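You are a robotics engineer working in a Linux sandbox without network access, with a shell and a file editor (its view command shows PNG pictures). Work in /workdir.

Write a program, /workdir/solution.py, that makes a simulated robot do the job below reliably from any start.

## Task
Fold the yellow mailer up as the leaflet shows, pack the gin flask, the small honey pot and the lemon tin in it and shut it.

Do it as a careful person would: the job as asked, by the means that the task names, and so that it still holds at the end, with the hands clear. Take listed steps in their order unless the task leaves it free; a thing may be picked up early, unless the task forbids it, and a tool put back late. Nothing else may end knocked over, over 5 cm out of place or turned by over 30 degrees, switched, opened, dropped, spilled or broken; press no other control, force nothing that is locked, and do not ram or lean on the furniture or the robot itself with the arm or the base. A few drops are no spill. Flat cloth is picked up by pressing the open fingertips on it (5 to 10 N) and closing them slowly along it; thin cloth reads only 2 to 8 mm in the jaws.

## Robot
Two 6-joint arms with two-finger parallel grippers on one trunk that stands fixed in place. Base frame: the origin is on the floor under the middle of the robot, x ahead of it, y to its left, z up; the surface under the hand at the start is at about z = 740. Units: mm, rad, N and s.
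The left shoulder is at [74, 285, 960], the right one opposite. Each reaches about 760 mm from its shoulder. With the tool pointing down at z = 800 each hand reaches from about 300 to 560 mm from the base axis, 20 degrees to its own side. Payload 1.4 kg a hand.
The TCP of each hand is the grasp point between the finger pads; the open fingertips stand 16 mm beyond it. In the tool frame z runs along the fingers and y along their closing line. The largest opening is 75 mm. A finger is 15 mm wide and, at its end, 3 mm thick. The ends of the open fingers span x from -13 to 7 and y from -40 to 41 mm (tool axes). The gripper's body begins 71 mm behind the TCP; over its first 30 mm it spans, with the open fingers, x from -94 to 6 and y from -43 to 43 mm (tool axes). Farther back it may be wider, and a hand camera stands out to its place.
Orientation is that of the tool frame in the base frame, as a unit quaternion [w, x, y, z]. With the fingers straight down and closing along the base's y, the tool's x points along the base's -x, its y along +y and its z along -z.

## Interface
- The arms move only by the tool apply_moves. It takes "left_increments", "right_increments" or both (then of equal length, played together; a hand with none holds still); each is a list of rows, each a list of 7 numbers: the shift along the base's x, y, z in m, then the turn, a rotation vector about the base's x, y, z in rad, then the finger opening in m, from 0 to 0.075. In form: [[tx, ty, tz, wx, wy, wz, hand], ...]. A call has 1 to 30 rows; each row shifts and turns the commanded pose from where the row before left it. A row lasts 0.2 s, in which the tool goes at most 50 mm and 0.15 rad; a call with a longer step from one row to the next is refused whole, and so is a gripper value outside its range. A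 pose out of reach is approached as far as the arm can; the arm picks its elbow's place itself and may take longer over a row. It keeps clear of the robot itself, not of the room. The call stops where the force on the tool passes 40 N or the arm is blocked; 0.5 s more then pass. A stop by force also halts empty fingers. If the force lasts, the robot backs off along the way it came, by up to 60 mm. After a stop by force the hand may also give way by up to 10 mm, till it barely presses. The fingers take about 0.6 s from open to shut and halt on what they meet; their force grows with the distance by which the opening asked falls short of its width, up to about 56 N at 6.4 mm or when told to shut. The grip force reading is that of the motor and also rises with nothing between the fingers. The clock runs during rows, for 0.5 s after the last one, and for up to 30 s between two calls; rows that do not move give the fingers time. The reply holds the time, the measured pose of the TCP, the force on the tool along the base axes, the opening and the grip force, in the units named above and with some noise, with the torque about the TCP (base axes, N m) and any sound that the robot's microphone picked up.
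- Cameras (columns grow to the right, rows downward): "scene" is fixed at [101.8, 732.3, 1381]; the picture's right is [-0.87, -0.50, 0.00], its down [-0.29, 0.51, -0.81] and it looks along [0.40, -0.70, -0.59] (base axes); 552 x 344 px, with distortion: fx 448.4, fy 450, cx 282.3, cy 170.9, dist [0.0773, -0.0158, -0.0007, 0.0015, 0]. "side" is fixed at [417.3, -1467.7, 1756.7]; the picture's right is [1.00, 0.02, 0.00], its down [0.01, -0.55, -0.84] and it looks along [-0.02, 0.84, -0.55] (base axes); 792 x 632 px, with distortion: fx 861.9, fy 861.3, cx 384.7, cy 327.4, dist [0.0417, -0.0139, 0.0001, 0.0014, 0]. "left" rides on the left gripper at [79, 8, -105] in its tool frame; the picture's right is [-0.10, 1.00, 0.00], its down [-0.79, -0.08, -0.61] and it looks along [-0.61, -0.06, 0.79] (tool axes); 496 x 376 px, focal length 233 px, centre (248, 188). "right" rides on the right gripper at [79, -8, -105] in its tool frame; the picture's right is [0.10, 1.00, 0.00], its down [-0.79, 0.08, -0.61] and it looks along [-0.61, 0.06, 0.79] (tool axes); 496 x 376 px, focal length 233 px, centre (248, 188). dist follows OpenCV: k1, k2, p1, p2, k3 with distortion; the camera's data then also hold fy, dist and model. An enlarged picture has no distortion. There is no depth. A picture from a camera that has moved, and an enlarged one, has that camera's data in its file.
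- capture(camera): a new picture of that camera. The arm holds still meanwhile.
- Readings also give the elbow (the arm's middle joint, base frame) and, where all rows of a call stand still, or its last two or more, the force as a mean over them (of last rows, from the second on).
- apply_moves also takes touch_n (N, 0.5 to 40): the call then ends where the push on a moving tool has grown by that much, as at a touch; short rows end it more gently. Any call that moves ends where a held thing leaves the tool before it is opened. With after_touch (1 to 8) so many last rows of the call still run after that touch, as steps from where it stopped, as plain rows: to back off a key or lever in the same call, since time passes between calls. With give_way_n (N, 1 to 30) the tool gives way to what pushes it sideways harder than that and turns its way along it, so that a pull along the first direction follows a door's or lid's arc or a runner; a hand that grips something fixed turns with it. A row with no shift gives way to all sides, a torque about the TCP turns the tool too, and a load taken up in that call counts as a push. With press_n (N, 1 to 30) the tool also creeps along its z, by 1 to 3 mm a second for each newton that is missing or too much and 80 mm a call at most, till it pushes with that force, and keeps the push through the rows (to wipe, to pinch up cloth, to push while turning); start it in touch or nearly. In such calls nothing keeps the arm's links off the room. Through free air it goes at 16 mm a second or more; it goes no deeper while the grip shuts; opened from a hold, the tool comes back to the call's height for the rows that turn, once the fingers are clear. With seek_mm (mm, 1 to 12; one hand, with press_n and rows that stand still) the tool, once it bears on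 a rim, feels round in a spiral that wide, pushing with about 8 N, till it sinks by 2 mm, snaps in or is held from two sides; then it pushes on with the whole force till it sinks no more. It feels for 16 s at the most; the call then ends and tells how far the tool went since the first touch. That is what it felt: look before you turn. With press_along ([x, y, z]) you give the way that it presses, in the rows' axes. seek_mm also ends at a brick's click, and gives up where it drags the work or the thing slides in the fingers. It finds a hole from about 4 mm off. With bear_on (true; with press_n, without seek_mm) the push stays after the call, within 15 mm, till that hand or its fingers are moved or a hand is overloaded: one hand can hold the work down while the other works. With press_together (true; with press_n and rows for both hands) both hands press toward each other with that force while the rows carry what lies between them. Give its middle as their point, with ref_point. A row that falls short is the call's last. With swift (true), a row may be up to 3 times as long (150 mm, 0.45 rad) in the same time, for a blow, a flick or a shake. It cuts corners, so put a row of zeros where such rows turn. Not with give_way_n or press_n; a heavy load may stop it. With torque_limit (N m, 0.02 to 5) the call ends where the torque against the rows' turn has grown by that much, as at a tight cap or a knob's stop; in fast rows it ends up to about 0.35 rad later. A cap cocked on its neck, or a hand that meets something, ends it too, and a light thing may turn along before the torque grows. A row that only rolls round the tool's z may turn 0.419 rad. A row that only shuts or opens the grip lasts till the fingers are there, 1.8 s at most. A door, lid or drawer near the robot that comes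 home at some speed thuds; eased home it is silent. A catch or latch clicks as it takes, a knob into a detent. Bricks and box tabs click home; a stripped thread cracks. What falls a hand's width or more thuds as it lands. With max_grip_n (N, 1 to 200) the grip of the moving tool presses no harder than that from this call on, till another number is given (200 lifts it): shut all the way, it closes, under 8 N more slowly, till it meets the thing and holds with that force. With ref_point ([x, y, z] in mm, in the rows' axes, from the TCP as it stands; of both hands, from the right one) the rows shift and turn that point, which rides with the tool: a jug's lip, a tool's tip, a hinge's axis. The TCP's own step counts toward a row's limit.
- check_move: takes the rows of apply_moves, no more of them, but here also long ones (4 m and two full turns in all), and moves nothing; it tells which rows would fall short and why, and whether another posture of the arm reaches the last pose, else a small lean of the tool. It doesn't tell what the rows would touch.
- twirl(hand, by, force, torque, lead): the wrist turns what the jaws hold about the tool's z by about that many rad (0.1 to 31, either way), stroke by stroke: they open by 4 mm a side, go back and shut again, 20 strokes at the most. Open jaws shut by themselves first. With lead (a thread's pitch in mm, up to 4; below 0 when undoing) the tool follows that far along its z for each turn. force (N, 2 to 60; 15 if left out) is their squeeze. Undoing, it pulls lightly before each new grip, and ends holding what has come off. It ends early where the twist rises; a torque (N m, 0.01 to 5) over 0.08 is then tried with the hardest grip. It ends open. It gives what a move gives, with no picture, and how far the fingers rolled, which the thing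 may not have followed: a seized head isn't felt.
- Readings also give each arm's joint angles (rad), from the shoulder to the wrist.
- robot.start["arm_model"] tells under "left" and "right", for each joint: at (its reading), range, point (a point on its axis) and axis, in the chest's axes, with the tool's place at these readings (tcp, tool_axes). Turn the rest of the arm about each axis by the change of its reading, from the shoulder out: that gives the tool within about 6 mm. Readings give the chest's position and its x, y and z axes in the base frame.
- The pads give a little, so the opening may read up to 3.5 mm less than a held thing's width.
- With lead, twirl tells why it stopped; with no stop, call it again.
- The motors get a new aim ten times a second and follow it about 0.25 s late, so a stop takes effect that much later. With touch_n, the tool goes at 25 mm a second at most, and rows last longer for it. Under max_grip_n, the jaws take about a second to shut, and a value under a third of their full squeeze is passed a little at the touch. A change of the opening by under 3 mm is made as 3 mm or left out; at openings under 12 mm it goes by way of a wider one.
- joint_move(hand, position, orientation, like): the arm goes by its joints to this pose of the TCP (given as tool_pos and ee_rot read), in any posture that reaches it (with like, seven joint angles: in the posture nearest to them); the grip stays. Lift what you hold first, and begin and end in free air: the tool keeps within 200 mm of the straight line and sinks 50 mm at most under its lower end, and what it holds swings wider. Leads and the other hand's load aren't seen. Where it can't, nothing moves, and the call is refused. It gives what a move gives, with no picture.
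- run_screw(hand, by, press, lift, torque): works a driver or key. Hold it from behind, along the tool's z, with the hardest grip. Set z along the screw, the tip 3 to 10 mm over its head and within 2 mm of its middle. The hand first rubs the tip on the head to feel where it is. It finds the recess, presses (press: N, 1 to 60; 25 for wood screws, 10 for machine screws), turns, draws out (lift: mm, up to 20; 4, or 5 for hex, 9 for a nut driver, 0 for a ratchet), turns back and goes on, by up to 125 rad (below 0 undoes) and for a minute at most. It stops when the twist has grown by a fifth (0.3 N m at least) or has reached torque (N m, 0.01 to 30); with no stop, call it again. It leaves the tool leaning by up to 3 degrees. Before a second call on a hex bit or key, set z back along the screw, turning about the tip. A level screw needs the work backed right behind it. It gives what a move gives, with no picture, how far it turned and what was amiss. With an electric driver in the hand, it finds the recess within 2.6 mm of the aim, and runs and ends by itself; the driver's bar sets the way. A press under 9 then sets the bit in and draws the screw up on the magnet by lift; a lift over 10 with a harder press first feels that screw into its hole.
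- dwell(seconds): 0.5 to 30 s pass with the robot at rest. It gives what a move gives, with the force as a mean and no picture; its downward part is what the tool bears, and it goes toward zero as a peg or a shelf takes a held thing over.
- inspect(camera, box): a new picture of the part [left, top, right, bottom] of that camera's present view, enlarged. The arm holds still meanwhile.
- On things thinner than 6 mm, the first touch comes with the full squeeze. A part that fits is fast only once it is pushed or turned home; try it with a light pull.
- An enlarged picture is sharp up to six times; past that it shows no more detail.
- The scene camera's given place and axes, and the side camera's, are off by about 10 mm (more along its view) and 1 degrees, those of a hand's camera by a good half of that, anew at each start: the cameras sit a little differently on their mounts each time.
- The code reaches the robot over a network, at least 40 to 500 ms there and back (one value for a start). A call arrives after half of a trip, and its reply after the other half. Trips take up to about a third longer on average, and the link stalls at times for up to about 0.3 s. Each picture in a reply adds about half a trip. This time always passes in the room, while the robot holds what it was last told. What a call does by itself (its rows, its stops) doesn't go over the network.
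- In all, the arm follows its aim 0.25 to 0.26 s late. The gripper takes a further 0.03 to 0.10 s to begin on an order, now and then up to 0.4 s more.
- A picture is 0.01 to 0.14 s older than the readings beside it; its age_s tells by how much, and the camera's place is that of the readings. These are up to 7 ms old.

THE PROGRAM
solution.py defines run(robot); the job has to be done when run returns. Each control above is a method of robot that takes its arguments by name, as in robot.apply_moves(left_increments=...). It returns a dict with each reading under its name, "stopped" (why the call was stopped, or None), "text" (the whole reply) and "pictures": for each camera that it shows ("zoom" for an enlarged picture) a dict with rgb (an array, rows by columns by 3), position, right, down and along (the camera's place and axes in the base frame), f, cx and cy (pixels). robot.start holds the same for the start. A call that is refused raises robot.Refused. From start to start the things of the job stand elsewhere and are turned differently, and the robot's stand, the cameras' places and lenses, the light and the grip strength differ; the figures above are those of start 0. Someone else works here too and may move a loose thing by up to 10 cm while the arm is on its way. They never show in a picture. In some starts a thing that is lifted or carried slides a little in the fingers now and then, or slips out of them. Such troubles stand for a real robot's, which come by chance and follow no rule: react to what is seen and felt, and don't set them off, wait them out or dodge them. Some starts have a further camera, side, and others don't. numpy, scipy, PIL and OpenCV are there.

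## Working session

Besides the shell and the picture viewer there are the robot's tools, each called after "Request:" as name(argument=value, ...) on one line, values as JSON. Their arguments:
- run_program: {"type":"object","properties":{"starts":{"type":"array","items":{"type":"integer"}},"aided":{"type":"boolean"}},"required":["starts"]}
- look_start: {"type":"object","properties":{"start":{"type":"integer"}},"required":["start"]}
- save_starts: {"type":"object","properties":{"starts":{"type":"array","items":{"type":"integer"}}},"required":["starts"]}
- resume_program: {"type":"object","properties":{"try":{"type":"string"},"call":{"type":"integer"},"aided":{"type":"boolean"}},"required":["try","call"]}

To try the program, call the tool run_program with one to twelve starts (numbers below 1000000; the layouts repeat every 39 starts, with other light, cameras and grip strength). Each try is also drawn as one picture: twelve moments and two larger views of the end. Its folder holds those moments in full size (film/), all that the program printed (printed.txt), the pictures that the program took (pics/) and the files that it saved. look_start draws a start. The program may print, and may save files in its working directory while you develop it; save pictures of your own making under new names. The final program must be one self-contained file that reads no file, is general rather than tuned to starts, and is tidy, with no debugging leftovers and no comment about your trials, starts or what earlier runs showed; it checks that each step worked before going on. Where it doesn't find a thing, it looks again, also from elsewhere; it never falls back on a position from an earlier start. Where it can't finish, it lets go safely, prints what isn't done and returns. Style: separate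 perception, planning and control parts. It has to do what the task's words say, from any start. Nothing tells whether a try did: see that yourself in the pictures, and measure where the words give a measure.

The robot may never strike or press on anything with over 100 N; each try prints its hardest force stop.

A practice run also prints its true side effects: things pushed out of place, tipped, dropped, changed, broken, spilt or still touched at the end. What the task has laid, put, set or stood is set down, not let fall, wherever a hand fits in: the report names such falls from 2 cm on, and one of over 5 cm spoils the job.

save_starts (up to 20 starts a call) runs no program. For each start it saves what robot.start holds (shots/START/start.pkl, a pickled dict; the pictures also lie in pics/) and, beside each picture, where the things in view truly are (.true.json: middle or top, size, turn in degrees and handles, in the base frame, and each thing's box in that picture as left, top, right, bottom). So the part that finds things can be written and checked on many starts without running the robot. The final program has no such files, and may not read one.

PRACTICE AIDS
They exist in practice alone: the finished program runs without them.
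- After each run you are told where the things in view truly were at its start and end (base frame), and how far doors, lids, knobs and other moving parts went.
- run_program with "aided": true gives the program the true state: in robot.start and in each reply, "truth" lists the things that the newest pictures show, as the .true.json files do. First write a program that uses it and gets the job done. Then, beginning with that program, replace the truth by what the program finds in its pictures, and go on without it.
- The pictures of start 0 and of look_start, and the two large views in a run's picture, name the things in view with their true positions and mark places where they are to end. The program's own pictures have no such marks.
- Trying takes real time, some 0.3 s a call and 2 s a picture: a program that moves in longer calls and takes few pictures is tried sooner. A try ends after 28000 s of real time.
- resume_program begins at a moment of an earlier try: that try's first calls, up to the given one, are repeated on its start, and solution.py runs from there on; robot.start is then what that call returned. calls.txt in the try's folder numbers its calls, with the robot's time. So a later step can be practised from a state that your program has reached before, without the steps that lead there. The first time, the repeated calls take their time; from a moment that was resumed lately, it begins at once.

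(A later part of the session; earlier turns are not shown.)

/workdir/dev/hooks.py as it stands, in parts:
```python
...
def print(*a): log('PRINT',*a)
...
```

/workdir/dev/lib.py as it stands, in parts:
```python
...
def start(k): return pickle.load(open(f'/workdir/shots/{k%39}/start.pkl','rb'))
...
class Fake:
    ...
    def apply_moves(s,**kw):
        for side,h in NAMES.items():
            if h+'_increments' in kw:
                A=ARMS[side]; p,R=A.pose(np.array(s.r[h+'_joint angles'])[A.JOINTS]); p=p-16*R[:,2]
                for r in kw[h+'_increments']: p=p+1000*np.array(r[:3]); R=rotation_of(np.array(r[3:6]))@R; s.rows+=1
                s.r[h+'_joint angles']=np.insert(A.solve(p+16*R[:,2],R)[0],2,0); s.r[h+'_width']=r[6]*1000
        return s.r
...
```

```bash
cd /workdir; cat src/60_control.py
```

```text
# ======================================================================================
# Control
# ======================================================================================

class Hand:
    """The state of one arm's control. Its soft joints are led by their friction and the wanted push."""
    STIFFNESS = vec(80, 80, 80, 12, 10, 10) * 1000
    FRICTION = vec(5, 11, 9, 7.5, 7, 5.5) / 1000

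    def __init__(self, side, reading):
        self.arm, self.name = ARMS[side], NAMES[side]
        self.calibration = Calibration(self.arm)
        self.lag, self.bias, self.load = self.FRICTION.copy(), np.zeros(6), None
        self.read(reading)
        self.reset(self.width)

    def read(self, reading):
        self.joints = np.array(reading[self.name + '_joint angles'])[Arm.JOINTS]
        self.width = reading[self.name + '_width']
        self.push = np.array(reading[self.name + '_contact_force'])

    def true_joints(self):
        return self.joints + self.calibration.offsets(self.joints) - Calibration.PLAY * self.slack

    def reset(self, width):
        """Take up the arm where it is, as the robot does after a stop."""
        self.command, self.slack, self.bias = self.joints.copy(), np.zeros(6), np.zeros(6)
        self.doubt = 0.6
        self.rebase(width)

    def rebase(self, width):
        self.q = self.true_joints()
        self.goal = Goal(*self.arm.pose(self.q), width, NO_FORCE)

    def tip(self, at=NO_FORCE):
        place, turn = self.pose()
        return place + turn @ at

    def pose(self):
        return self.arm.pose(self.true_joints())

    def opening(self, width):
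        """How far the fingers stand apart when told this width."""
        return np.maximum(width, self.load.thing.size[1] if self.load else 0)

    def spheres(self, q, width):
        return self.arm.spheres(q, self.opening(width))

    def give(self, direction, at):
        """How many mm the hand gives way per newton along a direction."""
        levers = self.arm.levers(self.q, self.goal.place + self.goal.turn @ at)
        return ((levers @ direction) ** 2 / self.STIFFNESS).sum()

    def commands(self, path, forces):
        """Joint commands that make the arm follow these true joint angles and push with these forces."""
        slack, slacks = self.slack, []
        for step in np.diff(np.vstack([self.q, path]), axis=0):
            slack = np.clip(slack + step / 0.002, -1, 1)
            slacks.append(slack)
        torque = (self.arm.levers(path) @ forces[..., None])[..., 0]
        readings = path - self.calibration.offsets(path - self.calibration.offsets(path))
        commands = readings + (self.lag + Calibration.PLAY) * slacks + self.bias + torque / self.STIFFNESS
        return np.clip(commands, Arm.LOW + 0.015, Arm.HIGH - 0.015), slack

    def adapt(self):
        """Learn friction and sag from where a free move ended, and after a stop what the robot took for its command."""
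        error = np.clip(self.command - self.joints - self.lag * self.slack - self.bias, -0.06, 0.06)
        self.command, self.doubt = self.command - self.doubt * error, self.doubt / (1 + self.doubt)
        error = np.clip(error, -0.012, 0.012)
        self.lag = np.clip(self.lag + 0.07 * error * self.slack, 0.3 * self.FRICTION, 2.2 * self.FRICTION)
        self.bias = self.bias + 0.07 * error


class Rig:
    """Moves the two hands along checked paths and takes pictures with their cameras."""
    ROOM, GAP, SPARE = -0.01, -2, 0

    def __init__(self, robot):
        self.robot, self.world, self.heard, self.hiccups = robot, World(), '', 0
        self.hands, self.failures = {side: Hand(side, robot.start) for side in NAMES}, collections.Counter()

    def hull(self, side):
        hand = self.hands[side]
        return hand.spheres(hand.q, hand.goal.width)

    def move(self, goals, step=25, hold=0, free=False, **options):
        """Lead the hands through their waypoints, side by side; free says that nothing is touched."""
        goals = {side: way if isinstance(way, list) else [way] for side, way in goals.items()}
        last = {side: self.hands[side].goal for side in goals}
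        rows = {side: [] for side in goals}
        for k in range(max(map(len, goals.values()))):
            ahead = {side: way[min(k, len(way) - 1)].after(last[side]) for side, way in goals.items()}
            twist = {side: vector_of(ahead[side].turn @ last[side].turn.T) for side in goals}
            count = max(max(norm(ahead[side].place - last[side].place) / step, norm(twist[side]) / 0.11,
                            norm(ahead[side].force - last[side].force) / 5, 1) for side in goals)
            share = np.linspace(0, 1, int(np.ceil(count)) + 1)[1:]
            for side, (a, b) in ((side, (last[side], ahead[side])) for side in goals):
                rows[side].append((a.place + share[:, None] * (b.place - a.place),
                                   spin(unit(twist[side]), share * norm(twist[side])) @ a.turn,
                                   np.full(len(share), b.width), a.force + share[:, None] * (b.force - a.force)))
            last = ahead
        plans = {}
        for side, parts in rows.items():
            places, turns, widths, forces = (np.concatenate(part) for part in zip(*parts))
            path, room = ARMS[side].solve(places, turns)
            if room.min() < self.ROOM and room[room.argmin():].min() < room[0] - 1e-3 or room[-1] < self.ROOM:
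                raise Infeasible(f'the {NAMES[side]} hand cannot reach')
            plans[side] = path, widths, forces
        self.check(plans)
        self.play(plans, last, hold, free, options)

    def check(self, plans):
        hulls = {side: self.hands[side].spheres(*plans[side][:2]) if side in plans else self.hull(side) for side in NAMES}
        gaps = {'the other arm': arm_gap(hulls[RIGHT], hulls[LEFT]) - 4}
        for side, (path, _, forces) in plans.items():
            commands = self.hands[side].commands(path, forces)[0]
            gaps[f'the robot with its {NAMES[side]} hand'] = body_gap(ARMS[side], commands) - self.SPARE
            gaps[f'the counter with its {NAMES[side]} hand'] = counter_gap(hulls[side]) - self.SPARE
            gaps[f'a fixture with its {NAMES[side]} hand'] = clearance(hulls[side], RADII, self.world.fixtures) - 6 - self.SPARE
        for what, gap in gaps.items():
            if gap.min() < min(self.GAP, gap[0] - 1) or gap[-1] < min(self.GAP, gap[0]):
                raise Infeasible('a move would meet ' + what)

    def router(self, side, width):
        hand = self.hands[side]
        return Router(hand.arm, hand.calibration.offsets(hand.q), hand.opening(width), self.world.solids(), self.hull(-side), hand.load)

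    def travel(self, side, goal):
        """Bring a hand to a pose through free air, round whatever is in the way."""
        hand = self.hands[side]
        goal = replace(goal, force=NO_FORCE).after(hand.goal)
        end, room = hand.arm.solve(goal.place, goal.turn)
        router = self.router(side, goal.width)
        self.require(room > self.ROOM, f'the {hand.name} hand cannot reach', Infeasible)
        self.require(router.gaps(end) > self.GAP - 4 and body_gap(hand.arm, end - router.offsets) > self.SPARE,
                     f'the {hand.name} hand has no room', Infeasible)
        stops = self.route(router, hand.q, end)
        if stops is None:
            raise Infeasible(f'the {hand.name} hand finds no free way')
        path = np.vstack([router.line(a, b)[1:] for a, b in zip([hand.q] + stops, stops)])
        self.play({side: (path, np.full(len(path), goal.width), np.zeros((len(path), 3)))}, {side: goal}, 0, True, {})

    def route(self, router, start, end):
        return router.route(start, end)

    def play(self, plans, goals, hold, free, options):
        """Turn joint paths into rows and send them."""
        commands, slacks, rows = {}, {}, []
        for side, (path, widths, forces) in plans.items():
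            hand = self.hands[side]
            commands[side], slacks[side] = hand.commands(path, forces)
            places, turns = hand.arm.pose(np.vstack([hand.command, commands[side]]))
            shifts = np.diff(places - TIP * turns[..., 2], axis=0) / 1000
            twists = vector_of(turns[1:] @ np.swapaxes(turns[:-1], 1, 2))
            rows.append(np.column_stack([shifts, twists, np.clip(widths, 0, OPEN) / 1000]))
        rows = np.stack(rows, 1)
        parts = np.maximum(norm(rows[..., :3]) / 0.049, norm(rows[..., 3:6]) / 0.148).max(1).astype(int) + 1
        rows[..., :6] /= parts[:, None, None]
        rows = np.concatenate([np.repeat(rows, parts, 0)] + [rows[-1:] * np.eye(7)[6]] * hold)
        for first in range(0, len(rows), 30):
            stop = self.send({side: rows[first:first + 30, k].tolist() for k, side in enumerate(plans)}, options)
            if stop:
                return self.play(*self.remainder(stop, plans, goals, free), hold, False, options)
        self.hiccups = 0
        for side, hand in ((side, self.hands[side]) for side in plans):
            hand.command, hand.slack, hand.q, hand.goal = commands[side][-1], slacks[side], plans[side][0][-1], goals[side]
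            if free:
                hand.adapt()

    def send(self, rows, options):
        """Send rows; tells what stopped them, if anything did."""
        try:
            reply = self.robot.apply_moves(**{NAMES[side] + '_increments': part for side, part in rows.items()}, **options)
        except self.robot.Refused as refusal:
            raise Setback(f'a move was refused ({refusal})') from refusal
        for hand in self.hands.values():
            hand.read(reply)
            if f'{hand.name} hand out of reach' in reply['text']:
                hand.doubt = 0.9
        self.heard += ' '.join(line for line in reply['text'].split('\n') if line.startswith('heard'))
        return reply['stopped']

    def remainder(self, stop, plans, goals, free):
        """What is left of a move that was stopped.

        It goes on where card only snapped out of the jaws, and more gently where a wanted push came out too hard.
        """
        snapped = 'held thing' in stop and not any(hand.load for hand in self.hands.values())
        pressed = 'force' in stop and not free and any(norm(goals.get(side, hand.goal).force) > 4 for side, hand in self.hands.items())
        count, share = max(len(path) for path, _, _ in plans.values()), 0.7 if pressed else 1
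        plans, goals = dict(plans), dict(goals)
        for side, hand in self.hands.items():
            q, goal = hand.q, goals.get(side, hand.goal)
            hand.reset(goal.width)
            if side not in plans:
                q, goal = (hand.q, replace(hand.goal, force=goal.force)) if pressed else (q, goal)
                plans[side] = [np.array([part] * count) for part in (q, goal.width, goal.force)]
            goals[side] = replace(goal, force=share * goal.force)
        self.hiccups += 1
        if self.hiccups > 3 - pressed or not (snapped or pressed):
            raise Setback(stop.split(' (the readings')[0])
        done = sum(norm(plans[side][0] - hand.q) for side, hand in self.hands.items()).argmin()
        return {side: (path[done:], widths[done:], share * forces[done:]) for side, (path, widths, forces) in plans.items()}, goals

    def settle(self, side, tolerance=1.8):
        """Repeat the last free waypoint until the hand stands on it."""
        hand = self.hands[side]
        for _ in range(3):
            error = norm(hand.tip() - hand.goal.place)
            if error < tolerance:
                return
            if error > 25:
                raise Setback(f'the {hand.name} hand is held up')
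            hand.q, hand.doubt = hand.true_joints(), max(hand.doubt, 0.4 * (error > 4))
            self.move({side: Goal()}, free=True)

    def view(self, side, picture=None):
        """What a hand's camera sees now."""
        hand, other = self.hands[side], self.hands[-side]
        picture = picture or self.robot.capture(camera=hand.name)['pictures'][hand.name]
        q = other.true_joints()
        joints = other.arm.chain(q)[2]
        limbs = np.vstack([np.linspace(joints[k], joints[k + 1], 7) for k in (1, 2)])
        spheres = [np.c_[other.arm.spheres(q, other.width), RADII], np.insert(limbs, 3, 45, 1)]
        if hand.load:
            spheres.append(hand.load.spheres(*hand.pose()))
        return View(picture, hand.calibration, hand.slack, hand.width, np.vstack(spheres))

    def look(self, side, unsure, shift=3., free=False):
        """Bring what is known of the mailer up to date; unsure gives the creases that may be far off.

        A free hand that sees the mailer well refines its calibration too.
        """
        mailer, hand, view = self.world.mailer, self.hands[side], self.view(side)
        doubt = {**doubts(mailer, shift), **unsure}
        fit = Fit(mailer, doubt, [view])
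        self.require(fit.quality > 0.35 or fit.expected < 25, 'the mailer is not as expected')
        if free and fit.quality > 0.7 and fit.found > 40:
            before = hand.true_joints()
            fit = Fit(mailer, doubt, [view], learn=True)
            fit.teach()
            hand.q = hand.q + hand.true_joints() - before
            hand.goal = Goal(*hand.arm.pose(hand.q)).after(hand.goal)
        self.world.mailer = fit.mailer

    def pose(self, side):
        """Where a hand truly is."""
        return self.hands[side].pose()

    def expect(self, mailer):
        self.world.mailer = mailer

    def confirm(self, condition):
        return condition

    def require(self, condition, complaint, kind=Setback):
        if not (condition if kind is Infeasible else self.confirm(condition)):
            raise kind(complaint)

    def spot(self, side, name):
        """Look closely at a thing that a hand is about to take; tells how far it is from where it was."""
        world, view = self.world, self.view(side)
        thing, colours = world.things.pop(name), Colours(view, world)
        found = polish(thing, [colours])
        if norm(found.foot - thing.foot) > 8 or colours.match(found)[0] < 0.5:
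            found = find_things(world.unpacked(), [view], world).get(name)
        self.require(found and norm(found.foot - thing.foot) < 140, f'the {name} is not where it was')
        world.things[name] = found
        return norm(found.foot - thing.foot)

    def keep_clear(self, side, goals, blocks, fingers=True):
        """Make sure that at these waypoints the arm touches none of the blocks, with its fingers or apart from them."""
        hand = self.hands[side]
        goals = [goal.after(hand.goal) for goal in goals]
        q, _ = hand.arm.solve(np.array([goal.place for goal in goals]), np.array([goal.turn for goal in goals]))
        parts = fingers | ~FINGER
        gaps = clearance(hand.spheres(q, [goal.width for goal in goals])[:, parts], RADII[parts], blocks)
        self.require(gaps.min() > self.GAP + self.SPARE / 3, 'the hand has no room', Infeasible)


class Rehearsal(Rig):
    """Goes through a skill without moving, to learn whether it can be done and what room it takes."""

    def __init__(self, rig, pose=None, things=()):
        world = rig.world
        self.world = replace(world, mailer=world.mailer.at(*(world.mailer.pose if pose is None else pose)), packed=dict(world.packed),
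                             things={name: thing for name, thing in world.things.items() if name in things})
        self.hands, self.heard, self.trace = {side: copy.copy(hand) for side, hand in rig.hands.items()}, '', []
        self.ROOM, self.SPARE = (0.035, 3) if pose is None else (0.07, 10)
        self.expect(self.world.mailer)
        for side, hand in self.hands.items() if pose is not None else ():
            hand.goal = resting(side)
            hand.q = hand.arm.solve(hand.goal.place, hand.goal.turn)[0]

    def passes(self, skill):
        try:
            skill(self)
        except Infeasible:
            return False
        return True

    def swept(self):
        """Spheres round all that came low over the counter: x, y, z, radius."""
        parts = [np.insert(part.rim(), 3, 8, 1) if isinstance(part, Mailer) else part for part in self.trace]
        spheres = np.vstack(parts)
        return spheres[spheres[:, 2] - spheres[:, 3] < TABLE + 60]

    def route(self, router, start, end):
        return [end]

    def travel(self, side, goal):
        count = len(self.trace)
        super().travel(side, goal)
        self.trace[count] = self.trace[count][-len(RADII):]

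    def play(self, plans, goals, hold, free, options):
        for side, (path, widths, _) in plans.items():
            hand = self.hands[side]
            hand.q, hand.goal = path[-1], goals[side]
            centres = hand.spheres(path, widths).reshape(-1, 3)
            self.trace.append(np.column_stack([centres, np.tile(RADII, len(path))]))

    def expect(self, mailer):
        self.world.mailer = mailer
        self.trace.append(mailer)

    def pose(self, side):
        return self.hands[side].goal.place, self.hands[side].goal.turn

    def settle(self, side, tolerance=None):
        pass

    def look(self, side, unsure, shift=None, free=None):
        pass

    def spot(self, side, name):
        return 0

    def confirm(self, condition):
        return True


class Stance:
    """One hand at one end of the mailer.

    Skills are written in the mailer's frame, for its right end. A stance mirrors them to the
    left end, and with flip from front to back.
    """

    def __init__(self, rig, side, end=None, flip=1):
        self.rig, self.side, self.end, self.flip, self.hand = rig, side, end or side, flip, rig.hands[side]
        self.handed = vec(1, self.end * flip, 1)

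    @property
    def frame(self):
        return self.rig.world.mailer.turn * [self.end, self.flip, 1]

    @property
    def now(self):
        """The hand's last waypoint."""
        goal, frame = self.hand.goal, self.frame
        return Goal((goal.place - self.rig.world.mailer.centre) @ frame, frame.T @ goal.turn * self.handed, goal.width)

    def lag(self):
        """The way from the hand to its last waypoint."""
        return (self.hand.goal.place - self.rig.pose(self.side)[0]) @ self.frame

    def outward(self, goal):
        """A waypoint of this stance in the base frame."""
        frame, centre = self.frame, self.rig.world.mailer.centre
        maps = dict(place=lambda v: centre + frame @ v, turn=lambda v: frame @ v * self.handed,
                    force=lambda v: frame @ v, at=lambda v: v * self.handed)
        return replace(goal, **{key: f(getattr(goal, key)) for key, f in maps.items() if getattr(goal, key) is not None})

    def crease(self, name):
        if self.flip < 0:
            name = name.replace('front', 'back') if 'front' in name else name.replace('back', 'front')
        return name if name in PANELS else name + ENDS[self.end]

    def angle(self, name):
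        return self.rig.world.mailer.angles[self.crease(name)]

    def expect(self, angles):
        self.rig.expect(self.rig.world.mailer.bent({self.crease(name): angle for name, angle in angles.items()}))

    def look(self, unsure=(), shift=3., free=False):
        self.rig.look(self.side, {self.crease(name): doubt for name, doubt in dict(unsure).items()}, shift, free)

    def move(self, *goals, **options):
        self.rig.move({self.side: [self.outward(goal) for goal in goals]}, **options)

    def travel(self, goal):
        self.rig.travel(self.side, self.outward(goal))

    def approach(self, aim, unsure=(), shift=3., exact=True):
        """Travel to the waypoint that aim() gives and look; if exact, stand where it then is."""
        self.travel(aim())
        self.look(unsure, shift, free=True)
        if exact:
            self.move(aim(), free=True)
            self.rig.settle(self.side)

    def pinch(self, low, high, what):
        """Shut the fingers and make sure by their opening that they hold something."""
        self.move(Goal(width=0), hold=3, max_grip_n=200)
        self.rig.require(low < self.hand.width < high, f'the fingers missed {what}')

    def release(self, width, distance):
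        self.move(Goal(width=width, force=NO_FORCE), hold=2)
        self.move(self.now.back(distance))

    def keep_clear(self, goals, panels, fingers=True):
        blocks = [block for block in self.rig.world.mailer.blocks() if block.name.startswith(panels)]
        self.rig.keep_clear(self.side, [self.outward(goal) for goal in goals], blocks, fingers)

    def follow(self, steps, force=0., most=16.):
        """Push through waypoints, each with its direction, as hard as it takes to keep up with them."""
        for goal, direction in steps:
            self.move(replace(goal, force=force * direction), step=6)
            at = NO_FORCE if goal.at is None else goal.at * self.handed
            lag = (self.outward(goal).place - self.hand.tip(at)) @ self.frame @ direction
            force = np.clip(force + 0.8 * lag / self.hand.give(self.frame @ direction, at), 0, most)
        return force


def together(rig, moves, **options):
    """Move both hands at once; moves gives the waypoints for each stance."""
    rig.move({stance.side: [stance.outward(goal) for goal in goals] for stance, goals in moves.items()}, **options)
```

```bash
cd /workdir; cat > solution.py <<'E'
def show(tag,r):
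    T={t['name']:t for t in r.get('truth',[])}
    print(tag,[round(v,1) for v in r['left_tool_pos']],[round(v) for v in r['left_contact_force']],{n[14:]:t['now'] for n,t in T.items() if 'now' in t and ('lid' in n or 'tuck' in n or 'front wall' in n or 'back wall' in n)},[l for l in r['text'].split('\n') if l.startswith('heard')],r.get('stopped'))
def run(robot):
    show('start',robot.start)
    print([t for t in robot.start['truth'] if 'tuck' in t['name'] or t['name'].endswith('lid') or 'mailer' not in t['name'] or t['name']=='yellow mailer'])
    for k in range(4):
        show('down',robot.apply_moves(left_increments=[[0,0,-0.005,0,0,0,0]]*2+[[0]*7]*3))
    for k in range(14):
        show('up',robot.apply_moves(left_increments=[[0,0,0.005,0,0,0,0]]*2+[[0]*7]*3))
E
```

```text
(no output)
```

Request:
resume_program(try="121_start3", call=770, aided=true)

```text
start 3: the program ran to its end; ended at 2134 s after 18 calls; force stops 0; side effects: none; picture: runs/122_start3/film.png
truly, at the start (base frame, mm): yellow mailer middle [313.0, -54.0, 741.0], turned -86.0 degrees; gin flask middle [350.0, 309.0, 751.0], turned -67.0 degrees; yellow mailer inside top [317.0, -54.0, 743.0], turned -86.0 degrees; small honey pot middle [252.0, -378.0, 756.0], turned 10.0 degrees; lemon tin middle [386.0, -423.0, 749.0], turned 128.0 degrees; yellow mailer left outer wall middle [305.0, 68.0, 741.0], turned to -0.0 degrees (shut 90.0, open 0.0); yellow mailer left front ear middle [224.0, 54.0, 741.0], turned to -0.0 degrees (shut 90.0, open 0.0); yellow mailer front wall middle [230.0, -60.0, 741.0], turned to 0.0 degrees (shut 90.0, open 0.0); yellow mailer left wall top middle [303.0, 100.0, 741.0], turned to 0.0 degrees (shut 90.0, open 0.0); yellow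 mailer left back ear middle [387.0, 64.0, 741.0], turned to 0.0 degrees (shut 90.0, open 0.0); yellow mailer back wall middle [396.0, -49.0, 741.0], turned to -0.0 degrees (shut 90.0, open 0.0); yellow mailer left inner wall middle [301.0, 132.0, 741.0], turned to 0.0 degrees (shut 90.0, open 0.0); yellow mailer right front ear middle [239.0, -173.0, 741.0], turned to -0.0 degrees (shut 90.0, open 0.0); yellow mailer right outer wall middle [321.0, -177.0, 741.0], turned to -0.0 degrees (shut 90.0, open 0.0); yellow mailer right inner wall middle [325.0, -241.0, 741.0], turned to 0.0 degrees (shut 90.0, open 0.0); yellow mailer right wall top middle [323.0, -209.0, 741.0], turned to 0.0 degrees (shut 90.0, open 0.0)
truly, at the end (base frame, mm): yellow mailer middle [425.0, -6.0, 741.0], turned -105.0 degrees; gin flask middle [450.0, 7.0, 754.0], turned 167.0 degrees; yellow mailer inside top [428.0, -7.0, 743.0], turned -105.0 degrees; small honey pot middle [408.0, 32.0, 759.0], turned -45.0 degrees; lemon tin middle [395.0, -36.0, 752.0], turned 99.0 degrees; yellow mailer tuck flap middle [383.0, 5.0, 831.0], turned to 103.8 degrees (shut 90.0, open 0.0); yellow mailer left lid wing middle [443.0, 74.0, 810.0], turned to 90.2 degrees (shut 90.0, open 0.0); yellow mailer lid middle [433.0, -9.0, 827.0], turned to 56.7 degrees (shut 90.0, open 0.0); yellow mailer left wall top middle [449.0, 81.0, 800.0], turned to 82.3 degrees (shut 90.0, open 0.0); yellow mailer front wall middle [372.0, 8.0, 770.0], turned to 89.3 degrees (shut 90.0, open 0.0); yellow mailer left outer wall middle [450.0, 84.0, 771.0], turned to 89.6 degrees (shut 90.0, open 0.0); yellow mailer back wall middle [476.0, -21.0, 771.0], turned to 91.1 degrees (shut 90.0, open 0.0); yellow mailer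 right lid wing middle [399.0, -85.0, 810.0], turned to 89.0 degrees (shut 90.0, open 0.0); yellow mailer right wall top middle [401.0, -93.0, 800.0], turned to 81.8 degrees (shut 90.0, open 0.0); yellow mailer right inner wall middle [402.0, -90.0, 772.0], turned to 97.4 degrees (shut 90.0, open 0.0); yellow mailer right outer wall middle [400.0, -96.0, 771.0], turned to 89.6 degrees (shut 90.0, open 0.0)
truly, parts that move: yellow mailer left outer wall turns from 90 (shut) to 0 (open) degrees: -0 at the start, -0 to 90.4 on the way, 89.6 at the end; yellow mailer left front ear turns from 90 (shut) to 0 (open) degrees: -0 at the start, -0 to -0 on the way, -0 at the end; yellow mailer front wall turns from 90 (shut) to 0 (open) degrees: 0 at the start, 0 to 89.8 on the way, 89.3 at the end; yellow mailer left wall top turns from 90 (shut) to 0 (open) degrees: 0 at the start, 0 to 82.3 on the way, 82.3 at the end; yellow mailer left back ear turns from 90 (shut) to 0 (open) degrees: 0 at the start, 0 to 89.9 on the way, 89.5 at the end; yellow mailer back wall turns from 90 (shut) to 0 (open) degrees: -0 at the start, -0 to 91.3 on the way, 91.1 at the end; yellow mailer left inner wall turns from 90 (shut) to 0 (open) degrees: 0 at the start, 0 to 99.6 on the way, 96.9 at the end; yellow mailer right front ear turns from 90 (shut) to 0 (open) degrees: -0 at the start, -0 to -0 on the way, -0 at the end
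ll': 89.3, 'back wall': 91.2, 'right lid wing': 89.0} [] None
down [407.5, 37.7, 808.0] [-3, 7, 31] {'lid': 91.5, 'left lid wing': 90.2, 'tuck flap': 91.6, 'front wall': 89.4, 'back wall': 91.1, 'right lid wing': 89.0} [] None
up [408.7, 37.1, 812.5] [-4, 7, 27] {'lid': 91.5, 'left lid wing': 90.2, 'tuck flap': 91.6, 'front wall': 89.4, 'back wall': 91.1, 'right lid wing': 89.0} [] None
up [408.6, 36.7, 813.7] [-1, 5, 22] {'lid': 91.5, 'left lid wing': 90.2, 'tuck flap': 91.5, 'front wall': 89.4, 'back wall': 91.1, 'right lid wing': 89.0} [] None
up [408.6, 37.0, 814.1] [2, 4, 18] {'lid': 91.5, 'left lid wing': 90.2, 'tuck flap': 91.5, 'front wall': 89.4, 'back wall': 91.1, 'right lid wing': 89.0} [] None
up [408.6, 37.1, 815.2] [2, 2, 15] {'lid': 91.5, 'left lid wing': 90.2, 'tuck flap': 91.5, 'front wall': 89.4, 'back wall': 91.1, 'right lid wing': 89.0} [] None
up [407.9, 37.3, 815.4] [1, 1, 10] {'lid': 91.5, 'left lid wing': 90.2, 'tuck flap': 91.5, 'front wall': 89.4, 'back wall': 91.1, 'right lid wing': 89.0} [] None
up [407.3, 37.6, 816.4] [3, -1, 6] {'lid': 91.4, 'left lid wing': 90.2, 'tuck flap': 91.5, 'front wall': 89.4, 'back wall': 91.1, 'right lid wing': 89.0} [] None
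up [404.4, 39.0, 816.9] [2, 0, 2] {'lid': 91.2, 'left lid wing': 90.2, 'tuck flap': 91.7, 'front wall': 89.2, 'back wall': 91.3, 'right lid wing': 89.0} [] None
up [391.5, 48.5, 816.9] [0, 0, 0] {'front wall': 89.2, 'tuck flap': 91.8, 'left lid wing': 90.2, 'lid': 91.2, 'back wall': 91.3, 'right lid wing': 89.0} [] None
up [386.4, 52.5, 819.4] [0, 0, -1] {'tuck flap': 91.8, 'front wall': 89.1, 'left lid wing': 90.2, 'lid': 89.8, 'back wall': 91.3, 'right lid wing': 89.0} [] None
up [379.2, 56.6, 826.5] [0, 0, -2] {'tuck flap': 103.7, 'left lid wing': 90.2, 'front wall': 89.3, 'lid': 67.2, 'back wall': 91.2, 'right lid wing': 89.0} [] None
up [379.0, 56.1, 836.1] [1, 0, -3] {'tuck flap': 103.8, 'left lid wing': 90.2, 'front wall': 89.3, 'lid': 56.7, 'back wall': 91.1, 'right lid wing': 89.0} [] None
up [379.0, 56.5, 846.2] [0, 0, -2] {'tuck flap': 103.8, 'left lid wing': 90.2, 'lid': 56.7, 'front wall': 89.3, 'back wall': 91.1, 'right lid wing': 89.0} [] None
up [379.2, 56.2, 856.5] [0, 0, -1] {'tuck flap': 103.8, 'left lid wing': 90.2, 'lid': 56.7, 'front wall': 89.3, 'back wall': 91.1, 'right lid wing': 89.0} [] None
up [379.1, 56.3, 865.8] [0, 1, -2] {'tuck flap': 103.8, 'left lid wing': 90.2, 'lid': 56.7, 'front wall': 89.3, 'back wall': 91.1, 'right lid wing': 89.0} [] None
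```

```bash
cd /workdir; cat src/50_plan.py | sed -n 150,385p
```

```text
# ======================================================================================
# Planning: where to lay the mailer and the things
# ======================================================================================

def pose_gap(a, b):
    """How far apart two poses of the mailer are, roughly in mm at its rim."""
    return norm(a[..., :2] - b[..., :2]) + 3 * np.abs(wrap(a[..., 2] - b[..., 2]))


def pose_line(a, b):
    """Poses that lead from a to b."""
    change = np.r_[b[:2] - a[:2], wrap(b[2] - a[2])]
    return a + change * np.linspace(0, 1, int(pose_gap(a, b) / 22) + 2)[1:, None]


def placed(points, poses):
    """Points of the mailer's frame, at each of these poses."""
    return points @ np.swapaxes(about(Z, poses[:, 2]), 1, 2) + (poses * [1, 1, 0] + (TABLE + CARD / 2) * Z)[:, None]


def pose_room(world, poses):
    """The room that the mailer, folded as it is, has at each pose: to the fixtures and on the counter."""
    corners = np.vstack([np.vstack([o, (o + np.roll(o, 1, 0)) / 2]) for o in world.mailer.at(0, 0, 0).outlines()])
    rim = placed(corners - (TABLE + CARD / 2) * Z, poses)
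    support = placed(PANELS['base'][3], poses)[..., 0].min(1) - world.counter[0] + 25
    return np.minimum(clearance(rim, 0, world.fixtures + [TRUNK]), support)


def poses_near(world, wanted):
    """The poses at which the mailer has room, those nearest to the wanted one first."""
    offsets = np.array(list(itertools.product(range(-60, 101, 20), range(-200, 121, 25), range(-40, 41, 10))), float)
    poses = wanted + offsets
    poses = poses[np.argsort(pose_gap(poses, wanted) + 0.5 * np.abs(offsets[:, 0]))]
    for chunk in np.array_split(poses, 16):
        yield from chunk[pose_room(world, chunk) > 14]


def slides(world, target):
    """Ways to slide the mailer to a pose without meeting a fixture, as arrays of poses; the shortest first."""
    start = world.mailer.pose
    least = min(6, pose_room(world, start[None])[0] - 1)
    middle = pose_line(start, target)
    middle = middle[len(middle) // 2]
    stops = [middle + offset for offset in itertools.product(range(-120, 81, 40), range(-160, 161, 40), (-30, 0, 30))]
    stops += [np.r_[start[:2], target[2]], np.r_[target[:2], start[2]]]
    stops.sort(key=lambda stop: pose_gap(start, stop) + pose_gap(stop, target))
    for legs in [[target]] + [[stop, target] for stop in stops]:
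        poses = np.vstack([pose_line(a, b) for a, b in zip([start] + legs, legs)])
        if pose_room(world, poses).min() >= least:
            yield poses


def grasp_of(thing, yaw, pitch):
    """The hand round a thing; for the flask, yaw counts from the way its cap points."""
    flask = thing.name == 'flask'
    middle = thing.foot + about(Z, thing.yaw) @ vec(-7 * flask, 0, thing.size[2] / 2 + 1)
    return Goal(middle, tool(yaw + thing.yaw * flask, pitch), min(OPEN, thing.size[1] + 24), at=-6 * Z)


def grips_of(name, side, pitches):
    yaws = (0, 180) if name == 'flask' else side * vec(15, 45, -15, 75, -45, 105)
    return [(yaw, pitch) for pitch in pitches for yaw in yaws]


class Load:
    """A held thing: where it was taken from, and how it sits in the hand that took it at this pose."""

    def __init__(self, thing, place, turn):
        self.thing, self.turn, self.foot = thing, turn, (thing.foot - place) @ turn * [1, 0, 1]
        counts, inner = np.ceil(thing.size / 20).astype(int), thing.size / 2 - 9
        points = np.array(list(itertools.product(*map(np.linspace, -inner, inner, counts + 1))))
        if thing.name != 'flask':
            points[:, :2] *= np.minimum(inner[0] / np.maximum(norm(points[:, :2]), 1), 1)[:, None]
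        block = thing.block()
        self.points = self.foot + (points @ block.turn.T + block.centre - thing.foot) @ turn

    def spheres(self, place, turn):
        return np.insert(place[..., None, :] + self.points @ np.swapaxes(turn, -1, -2), 3, 9, -1)


def room_for(thing, swept):
    """The gap between a thing and some spheres."""
    return (thing.block().distance(swept[:, :3]) - swept[:, 3]).min(initial=1e3)


def parking_places(world, thing, swept, busy):
    """Free places for a thing, clear of the swept spheres and best well away from the busy point."""
    spots = np.array([(x, y, TABLE) for x in range(230, 600, 25) for y in range(-550, 551, 25)], float)
    spots = spots[world.on_counter(spots, 30 + thing.size[0] / 2)]
    radius = norm(thing.size[:2]) / 2
    spots = spots[clearance(spots[:, None] + 15 * Z, radius, world.solids(but=thing.name)) > 35]
    cost = norm(spots - thing.foot) + np.abs(spots[:, 0] - 380) + 4 * np.maximum(370 - norm(spots[:, :2] - busy), 0)
    for spot in spots[np.argsort(cost)]:
        if (norm(swept[:, :2] - spot[:2]) - swept[:, 3]).min(initial=1e3) > radius + 20:
            yield spot


# ======================================================================================
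# Planning: hand poses on the mailer, in its frame and for its right end
# ======================================================================================

@dataclass
class Goal:
    """A waypoint of a hand; what is left out stays. at is the point of the hand that goes to place."""
    place: np.ndarray = None
    turn: np.ndarray = None
    width: float = None
    force: np.ndarray = None
    at: np.ndarray = None

    def __post_init__(self):
        for name in ('place', 'force', 'at'):
            if getattr(self, name) is not None:
                setattr(self, name, np.asarray(getattr(self, name), float))

    def after(self, last):
        """This waypoint in full, for the point between the fingertips."""
        turn = last.turn if self.turn is None else self.turn
        place = last.place if self.place is None else self.place - (0 if self.at is None else turn @ self.at)
        return Goal(place, turn, last.width if self.width is None else self.width,
                    last.force if self.force is None else self.force)

    def moved(self, shift, **changes):
        return replace(self, place=self.place + shift, **changes)

    def back(self, distance, **changes):
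        """The same waypoint, drawn back along the fingers."""
        return self.moved(-distance * self.turn[:, 2], **changes)

    def swung(self, point, axis, degrees, **changes):
        turn = about(axis, degrees)
        return replace(self, place=point + turn @ (self.place - point), turn=turn @ self.turn, **changes)


NO_FORCE = np.zeros(3)


def resting(side):
    return Goal((320, -300 * side, 950), tool(0, 10), OPEN, NO_FORCE)


def facing(yaw=0, pitch=0, roll=0):
    """As tool, for a hand that faces the lid."""
    return tool(yaw + 90, pitch, roll)


def leaning(pitch, roll):
    return about(Y, roll) @ facing(0, pitch)


def on_panel(name, angles, point, along, camera, **rest):
    """Fingertips at a point of a panel's flat coordinates, with the fingers and the camera in its plane."""
    turn, origin = folded(name, angles)
    return Goal(origin + turn @ vec(*point), turn @ axes(vec(*along, 0), vec(*camera, 0)), **rest)


def outside_of(name, angles, point, gap=CARD / 2):
    """A point just off a panel's outer face, and the direction that folds the panel further."""
    turn, origin = folded(name, angles)
    return origin + turn @ vec(*point, -gap), turn[:, 2]


def round_crease(crease, y, angle, radius, inward=0., onward=0., gap=0., **rest):
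    """A fingertip on an arc about a crease along y, pushing toward the crease and along the arc."""
    out, ahead = vec(cos(angle), 0, sin(angle)), vec(-sin(angle), 0, cos(angle))
    return Goal(vec(crease, y, 0) + radius * out - gap * ahead, force=onward * ahead - inward * out, **rest)


def on_ear(wall, rise, fold, pitch, along=26, up=24):
    """A pinch on the upright ear of the front (-1) or back (1) wall, which has risen by some degrees."""
    place = (90 + up * cos(fold), wall * (54 + along * cos(rise) - up * sin(rise)), along * sin(rise) + up * cos(rise))
    return Goal(place, facing(0, pitch), 30, at=-2 * Z)


def on_front_wall(rise, slant, width=None):
    """A pinch on the front wall's free edge, with the hand slanted toward the wall's end."""
    return on_panel('front', {'front': rise}, (55, -96, 0), (-sin(slant), cos(slant)), (1, 0), width=width)


def on_inner_wall(outer, top, inner, radius, gap=CARD / 2):
    return outside_of('innerR', {'outerR': outer, 'topR': top, 'innerR': inner}, (158.2 + radius, 0), gap)


def outer_tip_at(place, roll, width, **rest):
    """The outer finger's lowest corner at a place beside the middle of a side wall."""
    return Goal(np.asarray(place) - 4 * Y, leaning(35, roll), width, at=(5, -width / 2, 0), **rest)


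def astride_wall(outer, inner, **rest):
    """The outer fingertip at one place and the inner one at another."""
    span = inner - np.asarray(outer)
    return outer_tip_at(outer, bearing(-span[0], span[2]), norm(span), **rest)



def on_wing(fold, lid=0, twist=None, at=(100, 176), slant=62, **rest):
    """A pinch on a wing, from above and outside; twist is the fold that the hand is turned for, if another."""
    def pinch(angle):
        return on_panel('wingR', {'back': 90, 'lid': lid, 'wingR': angle}, (*at, 0),
                        (-sin(slant), -cos(slant)), (cos(slant), -sin(slant)), **rest)

    return replace(pinch(fold), turn=pinch(fold if twist is None else twist).turn)


def round_flap(fold):
    """A fingertip's place on the outer face of a flap of the lid: beyond its crease, and ahead of the lid."""
    return max(-28, 34 * cos(fold) + CARD / 2 * sin(fold)), 34 * sin(fold) - CARD / 2 * cos(fold) + 3 * max(0, -cos(fold))


def round_wing(fold, lid, behind, **rest):
    """One fingertip on the outer face of a folding wing, and the other so far behind the lid."""
    beyond, ahead = round_flap(fold)
    return on_panel('lid', {'back': 90, 'lid': lid}, (82 + beyond, 172, (ahead - behind) / 2),
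                    (-sin(66), -cos(66)), (cos(66), -sin(66)), width=ahead + behind, **rest)


def on_tuck(fold, lid, twist=None, **rest):
    """A pinch on the tuck flap, as on_wing."""
    def pinch(angle):
        return on_panel('tuck', {'back': 90, 'lid': lid, 'tuck': angle}, (38, 248, 0),
                        (-cos(70), -sin(70)), (sin(70), -cos(70)), **rest)

    return replace(pinch(fold), turn=pinch(fold if twist is None else twist).turn)


def round_tuck(fold, lid, behind, slant, **rest):
    """One fingertip on the outer face of the folding tuck flap, and the other so far behind the lid."""
    beyond, ahead = round_flap(fold)
    return on_panel('lid', {'back': 90, 'lid': lid}, (0, 216.7 + beyond, (ahead - behind) / 2),
                    (-sin(slant), -cos(slant)), (cos(slant), -sin(slant)), width=ahead + behind, at=5 * X, **rest)


def on_lid(lid, gap=CARD / 2, weight=0., x=30):
    """Shut fingers on the lid near its front edge, bearing down on it."""
    place, _ = outside_of('lid', {'back': 90, 'lid': lid}, (x, 192), gap + 3 * cos(lid))
    return Goal(place, facing(90, 35), 0, -weight * Z, 4 * X)
```

```bash
cd /workdir; cat src/90_job.py; cat dev/c4.py; cat dev/opt.py
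```

```text
# ======================================================================================
# The job
# ======================================================================================

MOST_STEPS, MOST_SETBACKS = 70, 10


@dataclass
class Work:
    """A step of the job: the ways to do it, the mailer's best pose for it, and how near to that is near enough."""
    name: str
    ways: list
    pose: tuple
    slack: float = 30.
    makeshifts: object = ()
    things: tuple = ()


def first_ear_ways():
    """Every way to crease an ear, for a blank that lies askew."""
    braces = list(itertools.product((90, 45, 0, 135, -45, 180, -90, -135), (35, 15)))
    for brace, pitch, flip, wall, side, end in itertools.product(braces, (0, 15, 30), (1, -1), (-1, 1), NAMES, ENDS):
        yield partial(crease_ear, side=side, end=end, flip=flip, wall=wall, pitch=pitch, brace=brace)


def folding_work(mailer):
    """The next step toward an open tray with both sides locked, or None."""
    angles, locked, square = mailer.angles, mailer.locked, (410, 0, -90)
    if locked:
        return Work('lock the second side', [partial(lock_second_side, side=-locked[0])], square) if len(locked) == 1 else None
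    ears = [partial(crease_ear, side=end, end=end, flip=1, wall=wall, pitch=pitch)
            for pitch in (0, 15) for end in ENDS for wall in (-1, 1)
            if angles[f'{WALLS[wall]} ear{ENDS[end]}'] < 72 and abs(angles[WALLS[wall]]) < 12]
    flaps = [partial(crease_flap, side=end, pitch=pitch) for pitch in (0, 15) for end in ENDS
             if sum(angles[name + ENDS[end]] for name in ('outer', 'top', 'inner')) < 10]
    if len(ears) == 8:
        return Work('crease the first ear', ears, square, makeshifts=first_ear_ways())
    if ears or flaps:
        return Work('crease the ears and flaps', ears + flaps, square, 60)
    if angles['front'] < 33:
        return Work('crease the front wall', [partial(crease_front_wall, side=side, strokes=strokes)
                                              for strokes in FRONT_STROKES for side in (LEFT, RIGHT)], square)
    begun = [end for end, mark in ENDS.items() if angles['outer' + mark] > 25]
    return Work('lock the first side', [partial(lock_first_side, side=side, strokes=strokes, slant=slant)
                                        for slant in (25, 42) for strokes in BACK_STROKES for side in begun or NAMES], square)


def packing_work(rig):
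    """The next step toward having all things in the tray, or None."""
    world = rig.world
    if 'flask' in world.packed and world.packed['flask'][1] < 15:
        return Work('make room before the flask', [partial(make_room, side=side, pitch=pitch)
                                                   for pitch in (10, 20, 0) for side in NAMES], (395, 0, -45), 300)
    for name in world.unpacked():
        rig.require(name in world.things, f'the {name} was not found')
        side, flask = RIGHT if world.things[name].y < 0 else LEFT, name == 'flask'
        grips = handy_grips(rig, side, name, PACKING_PITCHES[name])
        if not grips:
            return Work(f'fetch the {name}', [plan_parking(rig, name, Rehearsal(rig).swept())], world.mailer.pose, things=SIZES)
        ways = [partial(pack_flask, side=side, grip=grip) if flask else partial(pack_round, side=side, name=name, grip=grip)
                for grip in grips]
        return Work(f'pack the {name}', ways, (395, 0, -90 - side * (45 if flask else 30)), 150, things=[name])
    return None


def shutting_work(mailer):
    """The next step toward a shut lid, or None."""
    angles, square = mailer.angles, (402, 0, -90)
    wings = {end: angles['wing' + mark] for end, mark in ENDS.items()}
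    if angles['lid'] > 62 and angles['tuck'] > 78:
        return Work('press the lid home', [partial(press_lid, side=side) for side in NAMES], square, 300) if angles['lid'] < 87 else None
    if angles['lid'] < 25:
        if min(wings.values()) < 25:
            return Work('crease the wings', [partial(twist_wings)], square)
        if angles['tuck'] < 64:
            return Work('fold the tuck flap in', [partial(fold_tuck, side=side, slant=slant) for slant in (35, 45) for side in NAMES], square)
        if min(wings.values()) < 72:
            return Work('fold a wing in', [partial(fold_wing, side=end) for end in ENDS if wings[end] < 72], square)
    return Work('shut the lid', [partial(shut_lid, side=side, slant=slant) for slant in (32, 25, 42) for side in NAMES], (412, -10, -107))


def next_work(rig):
    return folding_work(rig.world.mailer) or packing_work(rig) or shutting_work(rig.world.mailer)


def handles(mailer):
    """The ways to take hold of the mailer and slide it, the plainest first."""
    sides = [(side, end) for end in ENDS for side in (end, -end)]
    sides.sort(key=lambda pair: -pair[0] * pair[1] * sin(-mailer.yaw))
    if mailer.locked:
        return [partial(slide_by_side, side=side, end=end, pitch=pitch)
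                for pitch in (46, 35, 20) for side, end in sides if end in mailer.locked]
    ears = [(side, end, wall) for wall in sorted(WALLS, key=lambda wall: mailer.angles[WALLS[wall]] > 12)
            for side, end in sides if mailer.angles[f'{WALLS[wall]} ear{ENDS[end]}'] > 72]
    return [partial(slide_by_ear, side=side, end=end, flip=flip, wall=wall * flip, pitch=pitch)
            for flip in (1, -1) for pitch in (10, 30, -10) for side, end, wall in ears]


def signature(way):
    return way.func, *(value for value in way.keywords.values() if isinstance(value, (int, str)))


def first_feasible(rig, ways, pose=None, things=()):
    """The first way that passes its rehearsal; ways that have failed again and again come last."""
    ways = sorted(filter(None, ways), key=lambda way: rig.failures[signature(way)] // 2)
    return next((way for way in ways if Rehearsal(rig, pose, things).passes(way)), None)


def plan_slide(rig, target):
    """A slide that takes the mailer to the target, or at least a good part of the way."""
    paths = list(itertools.islice(slides(rig.world, target), 4))
    cuts = [poses[:int(np.ceil(share * len(poses)))] for share in (1, 0.7, 0.45, 0.25) for poses in paths]
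    return first_feasible(rig, (partial(handle, poses=poses) for poses in cuts for handle in handles(rig.world.mailer)
                                if pose_gap(rig.world.mailer.pose, poses[-1]) > 8))


def plan_work(rig, work):
    """The work itself if it can be done where the mailer lies, or else a slide to where it can."""
    world, wanted, dead_ends = rig.world, vec(*work.pose), 0
    here = first_feasible(rig, work.ways, things=work.things)
    for target in poses_near(world, wanted) if handles(world.mailer) else ():
        if dead_ends > 2 or here and pose_gap(world.mailer.pose, wanted) < pose_gap(target, wanted) + work.slack:
            break
        if first_feasible(rig, work.ways, target, work.things):
            slide = plan_slide(rig, target)
            if slide:
                return slide
            dead_ends += 1
    skill = here or first_feasible(rig, work.makeshifts)
    rig.require(skill, f'no way was found to {work.name}', Infeasible)
    return skill


def handy_grips(rig, side, name, pitches):
    """The grips with which a hand can take a thing where it is."""
    return [grip for grip in grips_of(name, side, pitches)
            if Rehearsal(rig, things=SIZES).passes(partial(pick, side=side, name=name, yaw=grip[0], pitch=grip[1]))]


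def plan_parking(rig, name, swept):
    """A way to set a thing down clear of the swept spheres, where it is easy to take again."""
    world, thing = rig.world, rig.world.things[name]
    for side in sorted(NAMES, key=lambda side: side * thing.y):
        grips = handy_grips(rig, side, name, (10, 0, 25, 40, 50))
        for spot in itertools.islice(parking_places(world, thing, swept, vec(410, 0)), 40 * bool(grips)):
            for grip, heading in itertools.product(grips[:3], side * vec(15, 50, -20)):
                flask = name == 'flask'
                target = Thing(name, *spot[:2], heading - grip[0] * flask)
                way = partial(park, side=side, name=name, grip=grip, target=target, yaw=grip[0] if flask else heading)
                handy = grasp_of(target, way.keywords['yaw'], 5).after(rig.hands[side].goal)
                if ARMS[side].solve(handy.place, handy.turn)[1] > 0.15 and Rehearsal(rig, things=SIZES).passes(way):
                    return way
    return None


def plan(rig, work):
    """The next skill to run: first of all, whatever stands in the way of the work is set aside."""
    skill = plan_work(rig, work)
    subjects = work.things if skill in work.ways else ()
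    rehearsal = Rehearsal(rig, things=subjects)
    rehearsal.passes(skill)
    swept = rehearsal.swept()
    blocking = [name for name, thing in rig.world.things.items() if name not in subjects and room_for(thing, swept) < 8]
    return next(filter(None, (plan_parking(rig, name, swept) for name in blocking)), skill)


def let_go(rig):
    """Put back what is held; open both hands where they are, without pushing, and draw them back."""
    for side, hand in rig.hands.items():
        with contextlib.suppress(Setback):
            hand.rebase(hand.goal.width)
            rig.move({side: Goal()})
            if hand.load and hand.width > hand.load.thing.size[1] - 8:
                put_back(rig, side)
    for side, hand in rig.hands.items():
        with contextlib.suppress(Setback):
            hand.load = None
            rig.move({side: Goal(width=min(OPEN, hand.width + 14))}, hold=3, max_grip_n=200)
            if hand.goal.place[2] < TABLE + 240:
                rig.move({side: hand.goal.back(50)}, step=12)


def left_undone(world):
    """In words, what is still to do."""
    mailer = world.mailer
    parts = ['folding the mailer up'] * (not mailer or len(mailer.locked) < 2)
    parts += [f'packing the {name}' for name in world.unpacked()]
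    return parts + ['shutting the lid'] * bool(parts or shutting_work(mailer))


def run(robot):
    rig, setbacks, surveyed = Rig(robot), 0, False
    for _ in range(MOST_STEPS):
        doing, skill = 'look round', None
        try:
            (take_stock if surveyed else survey)(rig)
            surveyed, work = True, next_work(rig)
            if work is None or setbacks >= MOST_SETBACKS:
                break
            doing = work.name
            skill = plan(rig, work)
            skill(rig)
        except Setback as setback:
            print(f'Setback while trying to {doing}: {setback}.')
            setbacks += 1
            rig.failures.update([signature(skill)] if skill else [])
            let_go(rig)
            if setbacks > MOST_SETBACKS:
                break
    undone = left_undone(rig.world)
    print('Not done: ' + ', '.join(undone) + '.' if undone else 'The mailer is folded, packed and shut.')
exec(open('/workdir/dev/sim.py').read().split("if __name__")[0])
def state(ang):
    r=Rig(Fake(12)); r.world=layout(12); r.world.things={}; r.world.fixtures=r.world.fixtures[:1]
    r.world.mailer=r.world.mailer.bent({**{n+e:a for e in 'RL' for n,a in LOCKED.items()},'front':90,'back':90,**ang}); r.world.mailer.locked=(1,-1); return r
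def why(r,sk,pose,tight=False):
    h=Rehearsal(r,vec(*pose))
    if tight: h.ROOM,h.SPARE=0.035,3
    try: sk(h); return 'ok'
    except Infeasible as e: return str(e)[-22:]+str([f.lineno if f.name in('shut_lid',) else f.name[:10] for f in traceback.extract_tb(e.__traceback__)][1:4])
if __name__=='__main__':
  r=state({'wingR':43,'wingL':43,'tuck':44})
  for pose in (391,0,-90),(400,0,-90),(410,0,-90),(420,0,-90):
    print(pose,[why(r,partial(fold_wing,side=s),pose) for s in (1,-1)],why(r,partial(twist_wings),pose),why(r,partial(twist_tuck,side=1),pose))
dict(cheat=0,setbacks=3,freeze=0,looks=0,resume=['120'],trace=('press_home','stow'),until='x')
```

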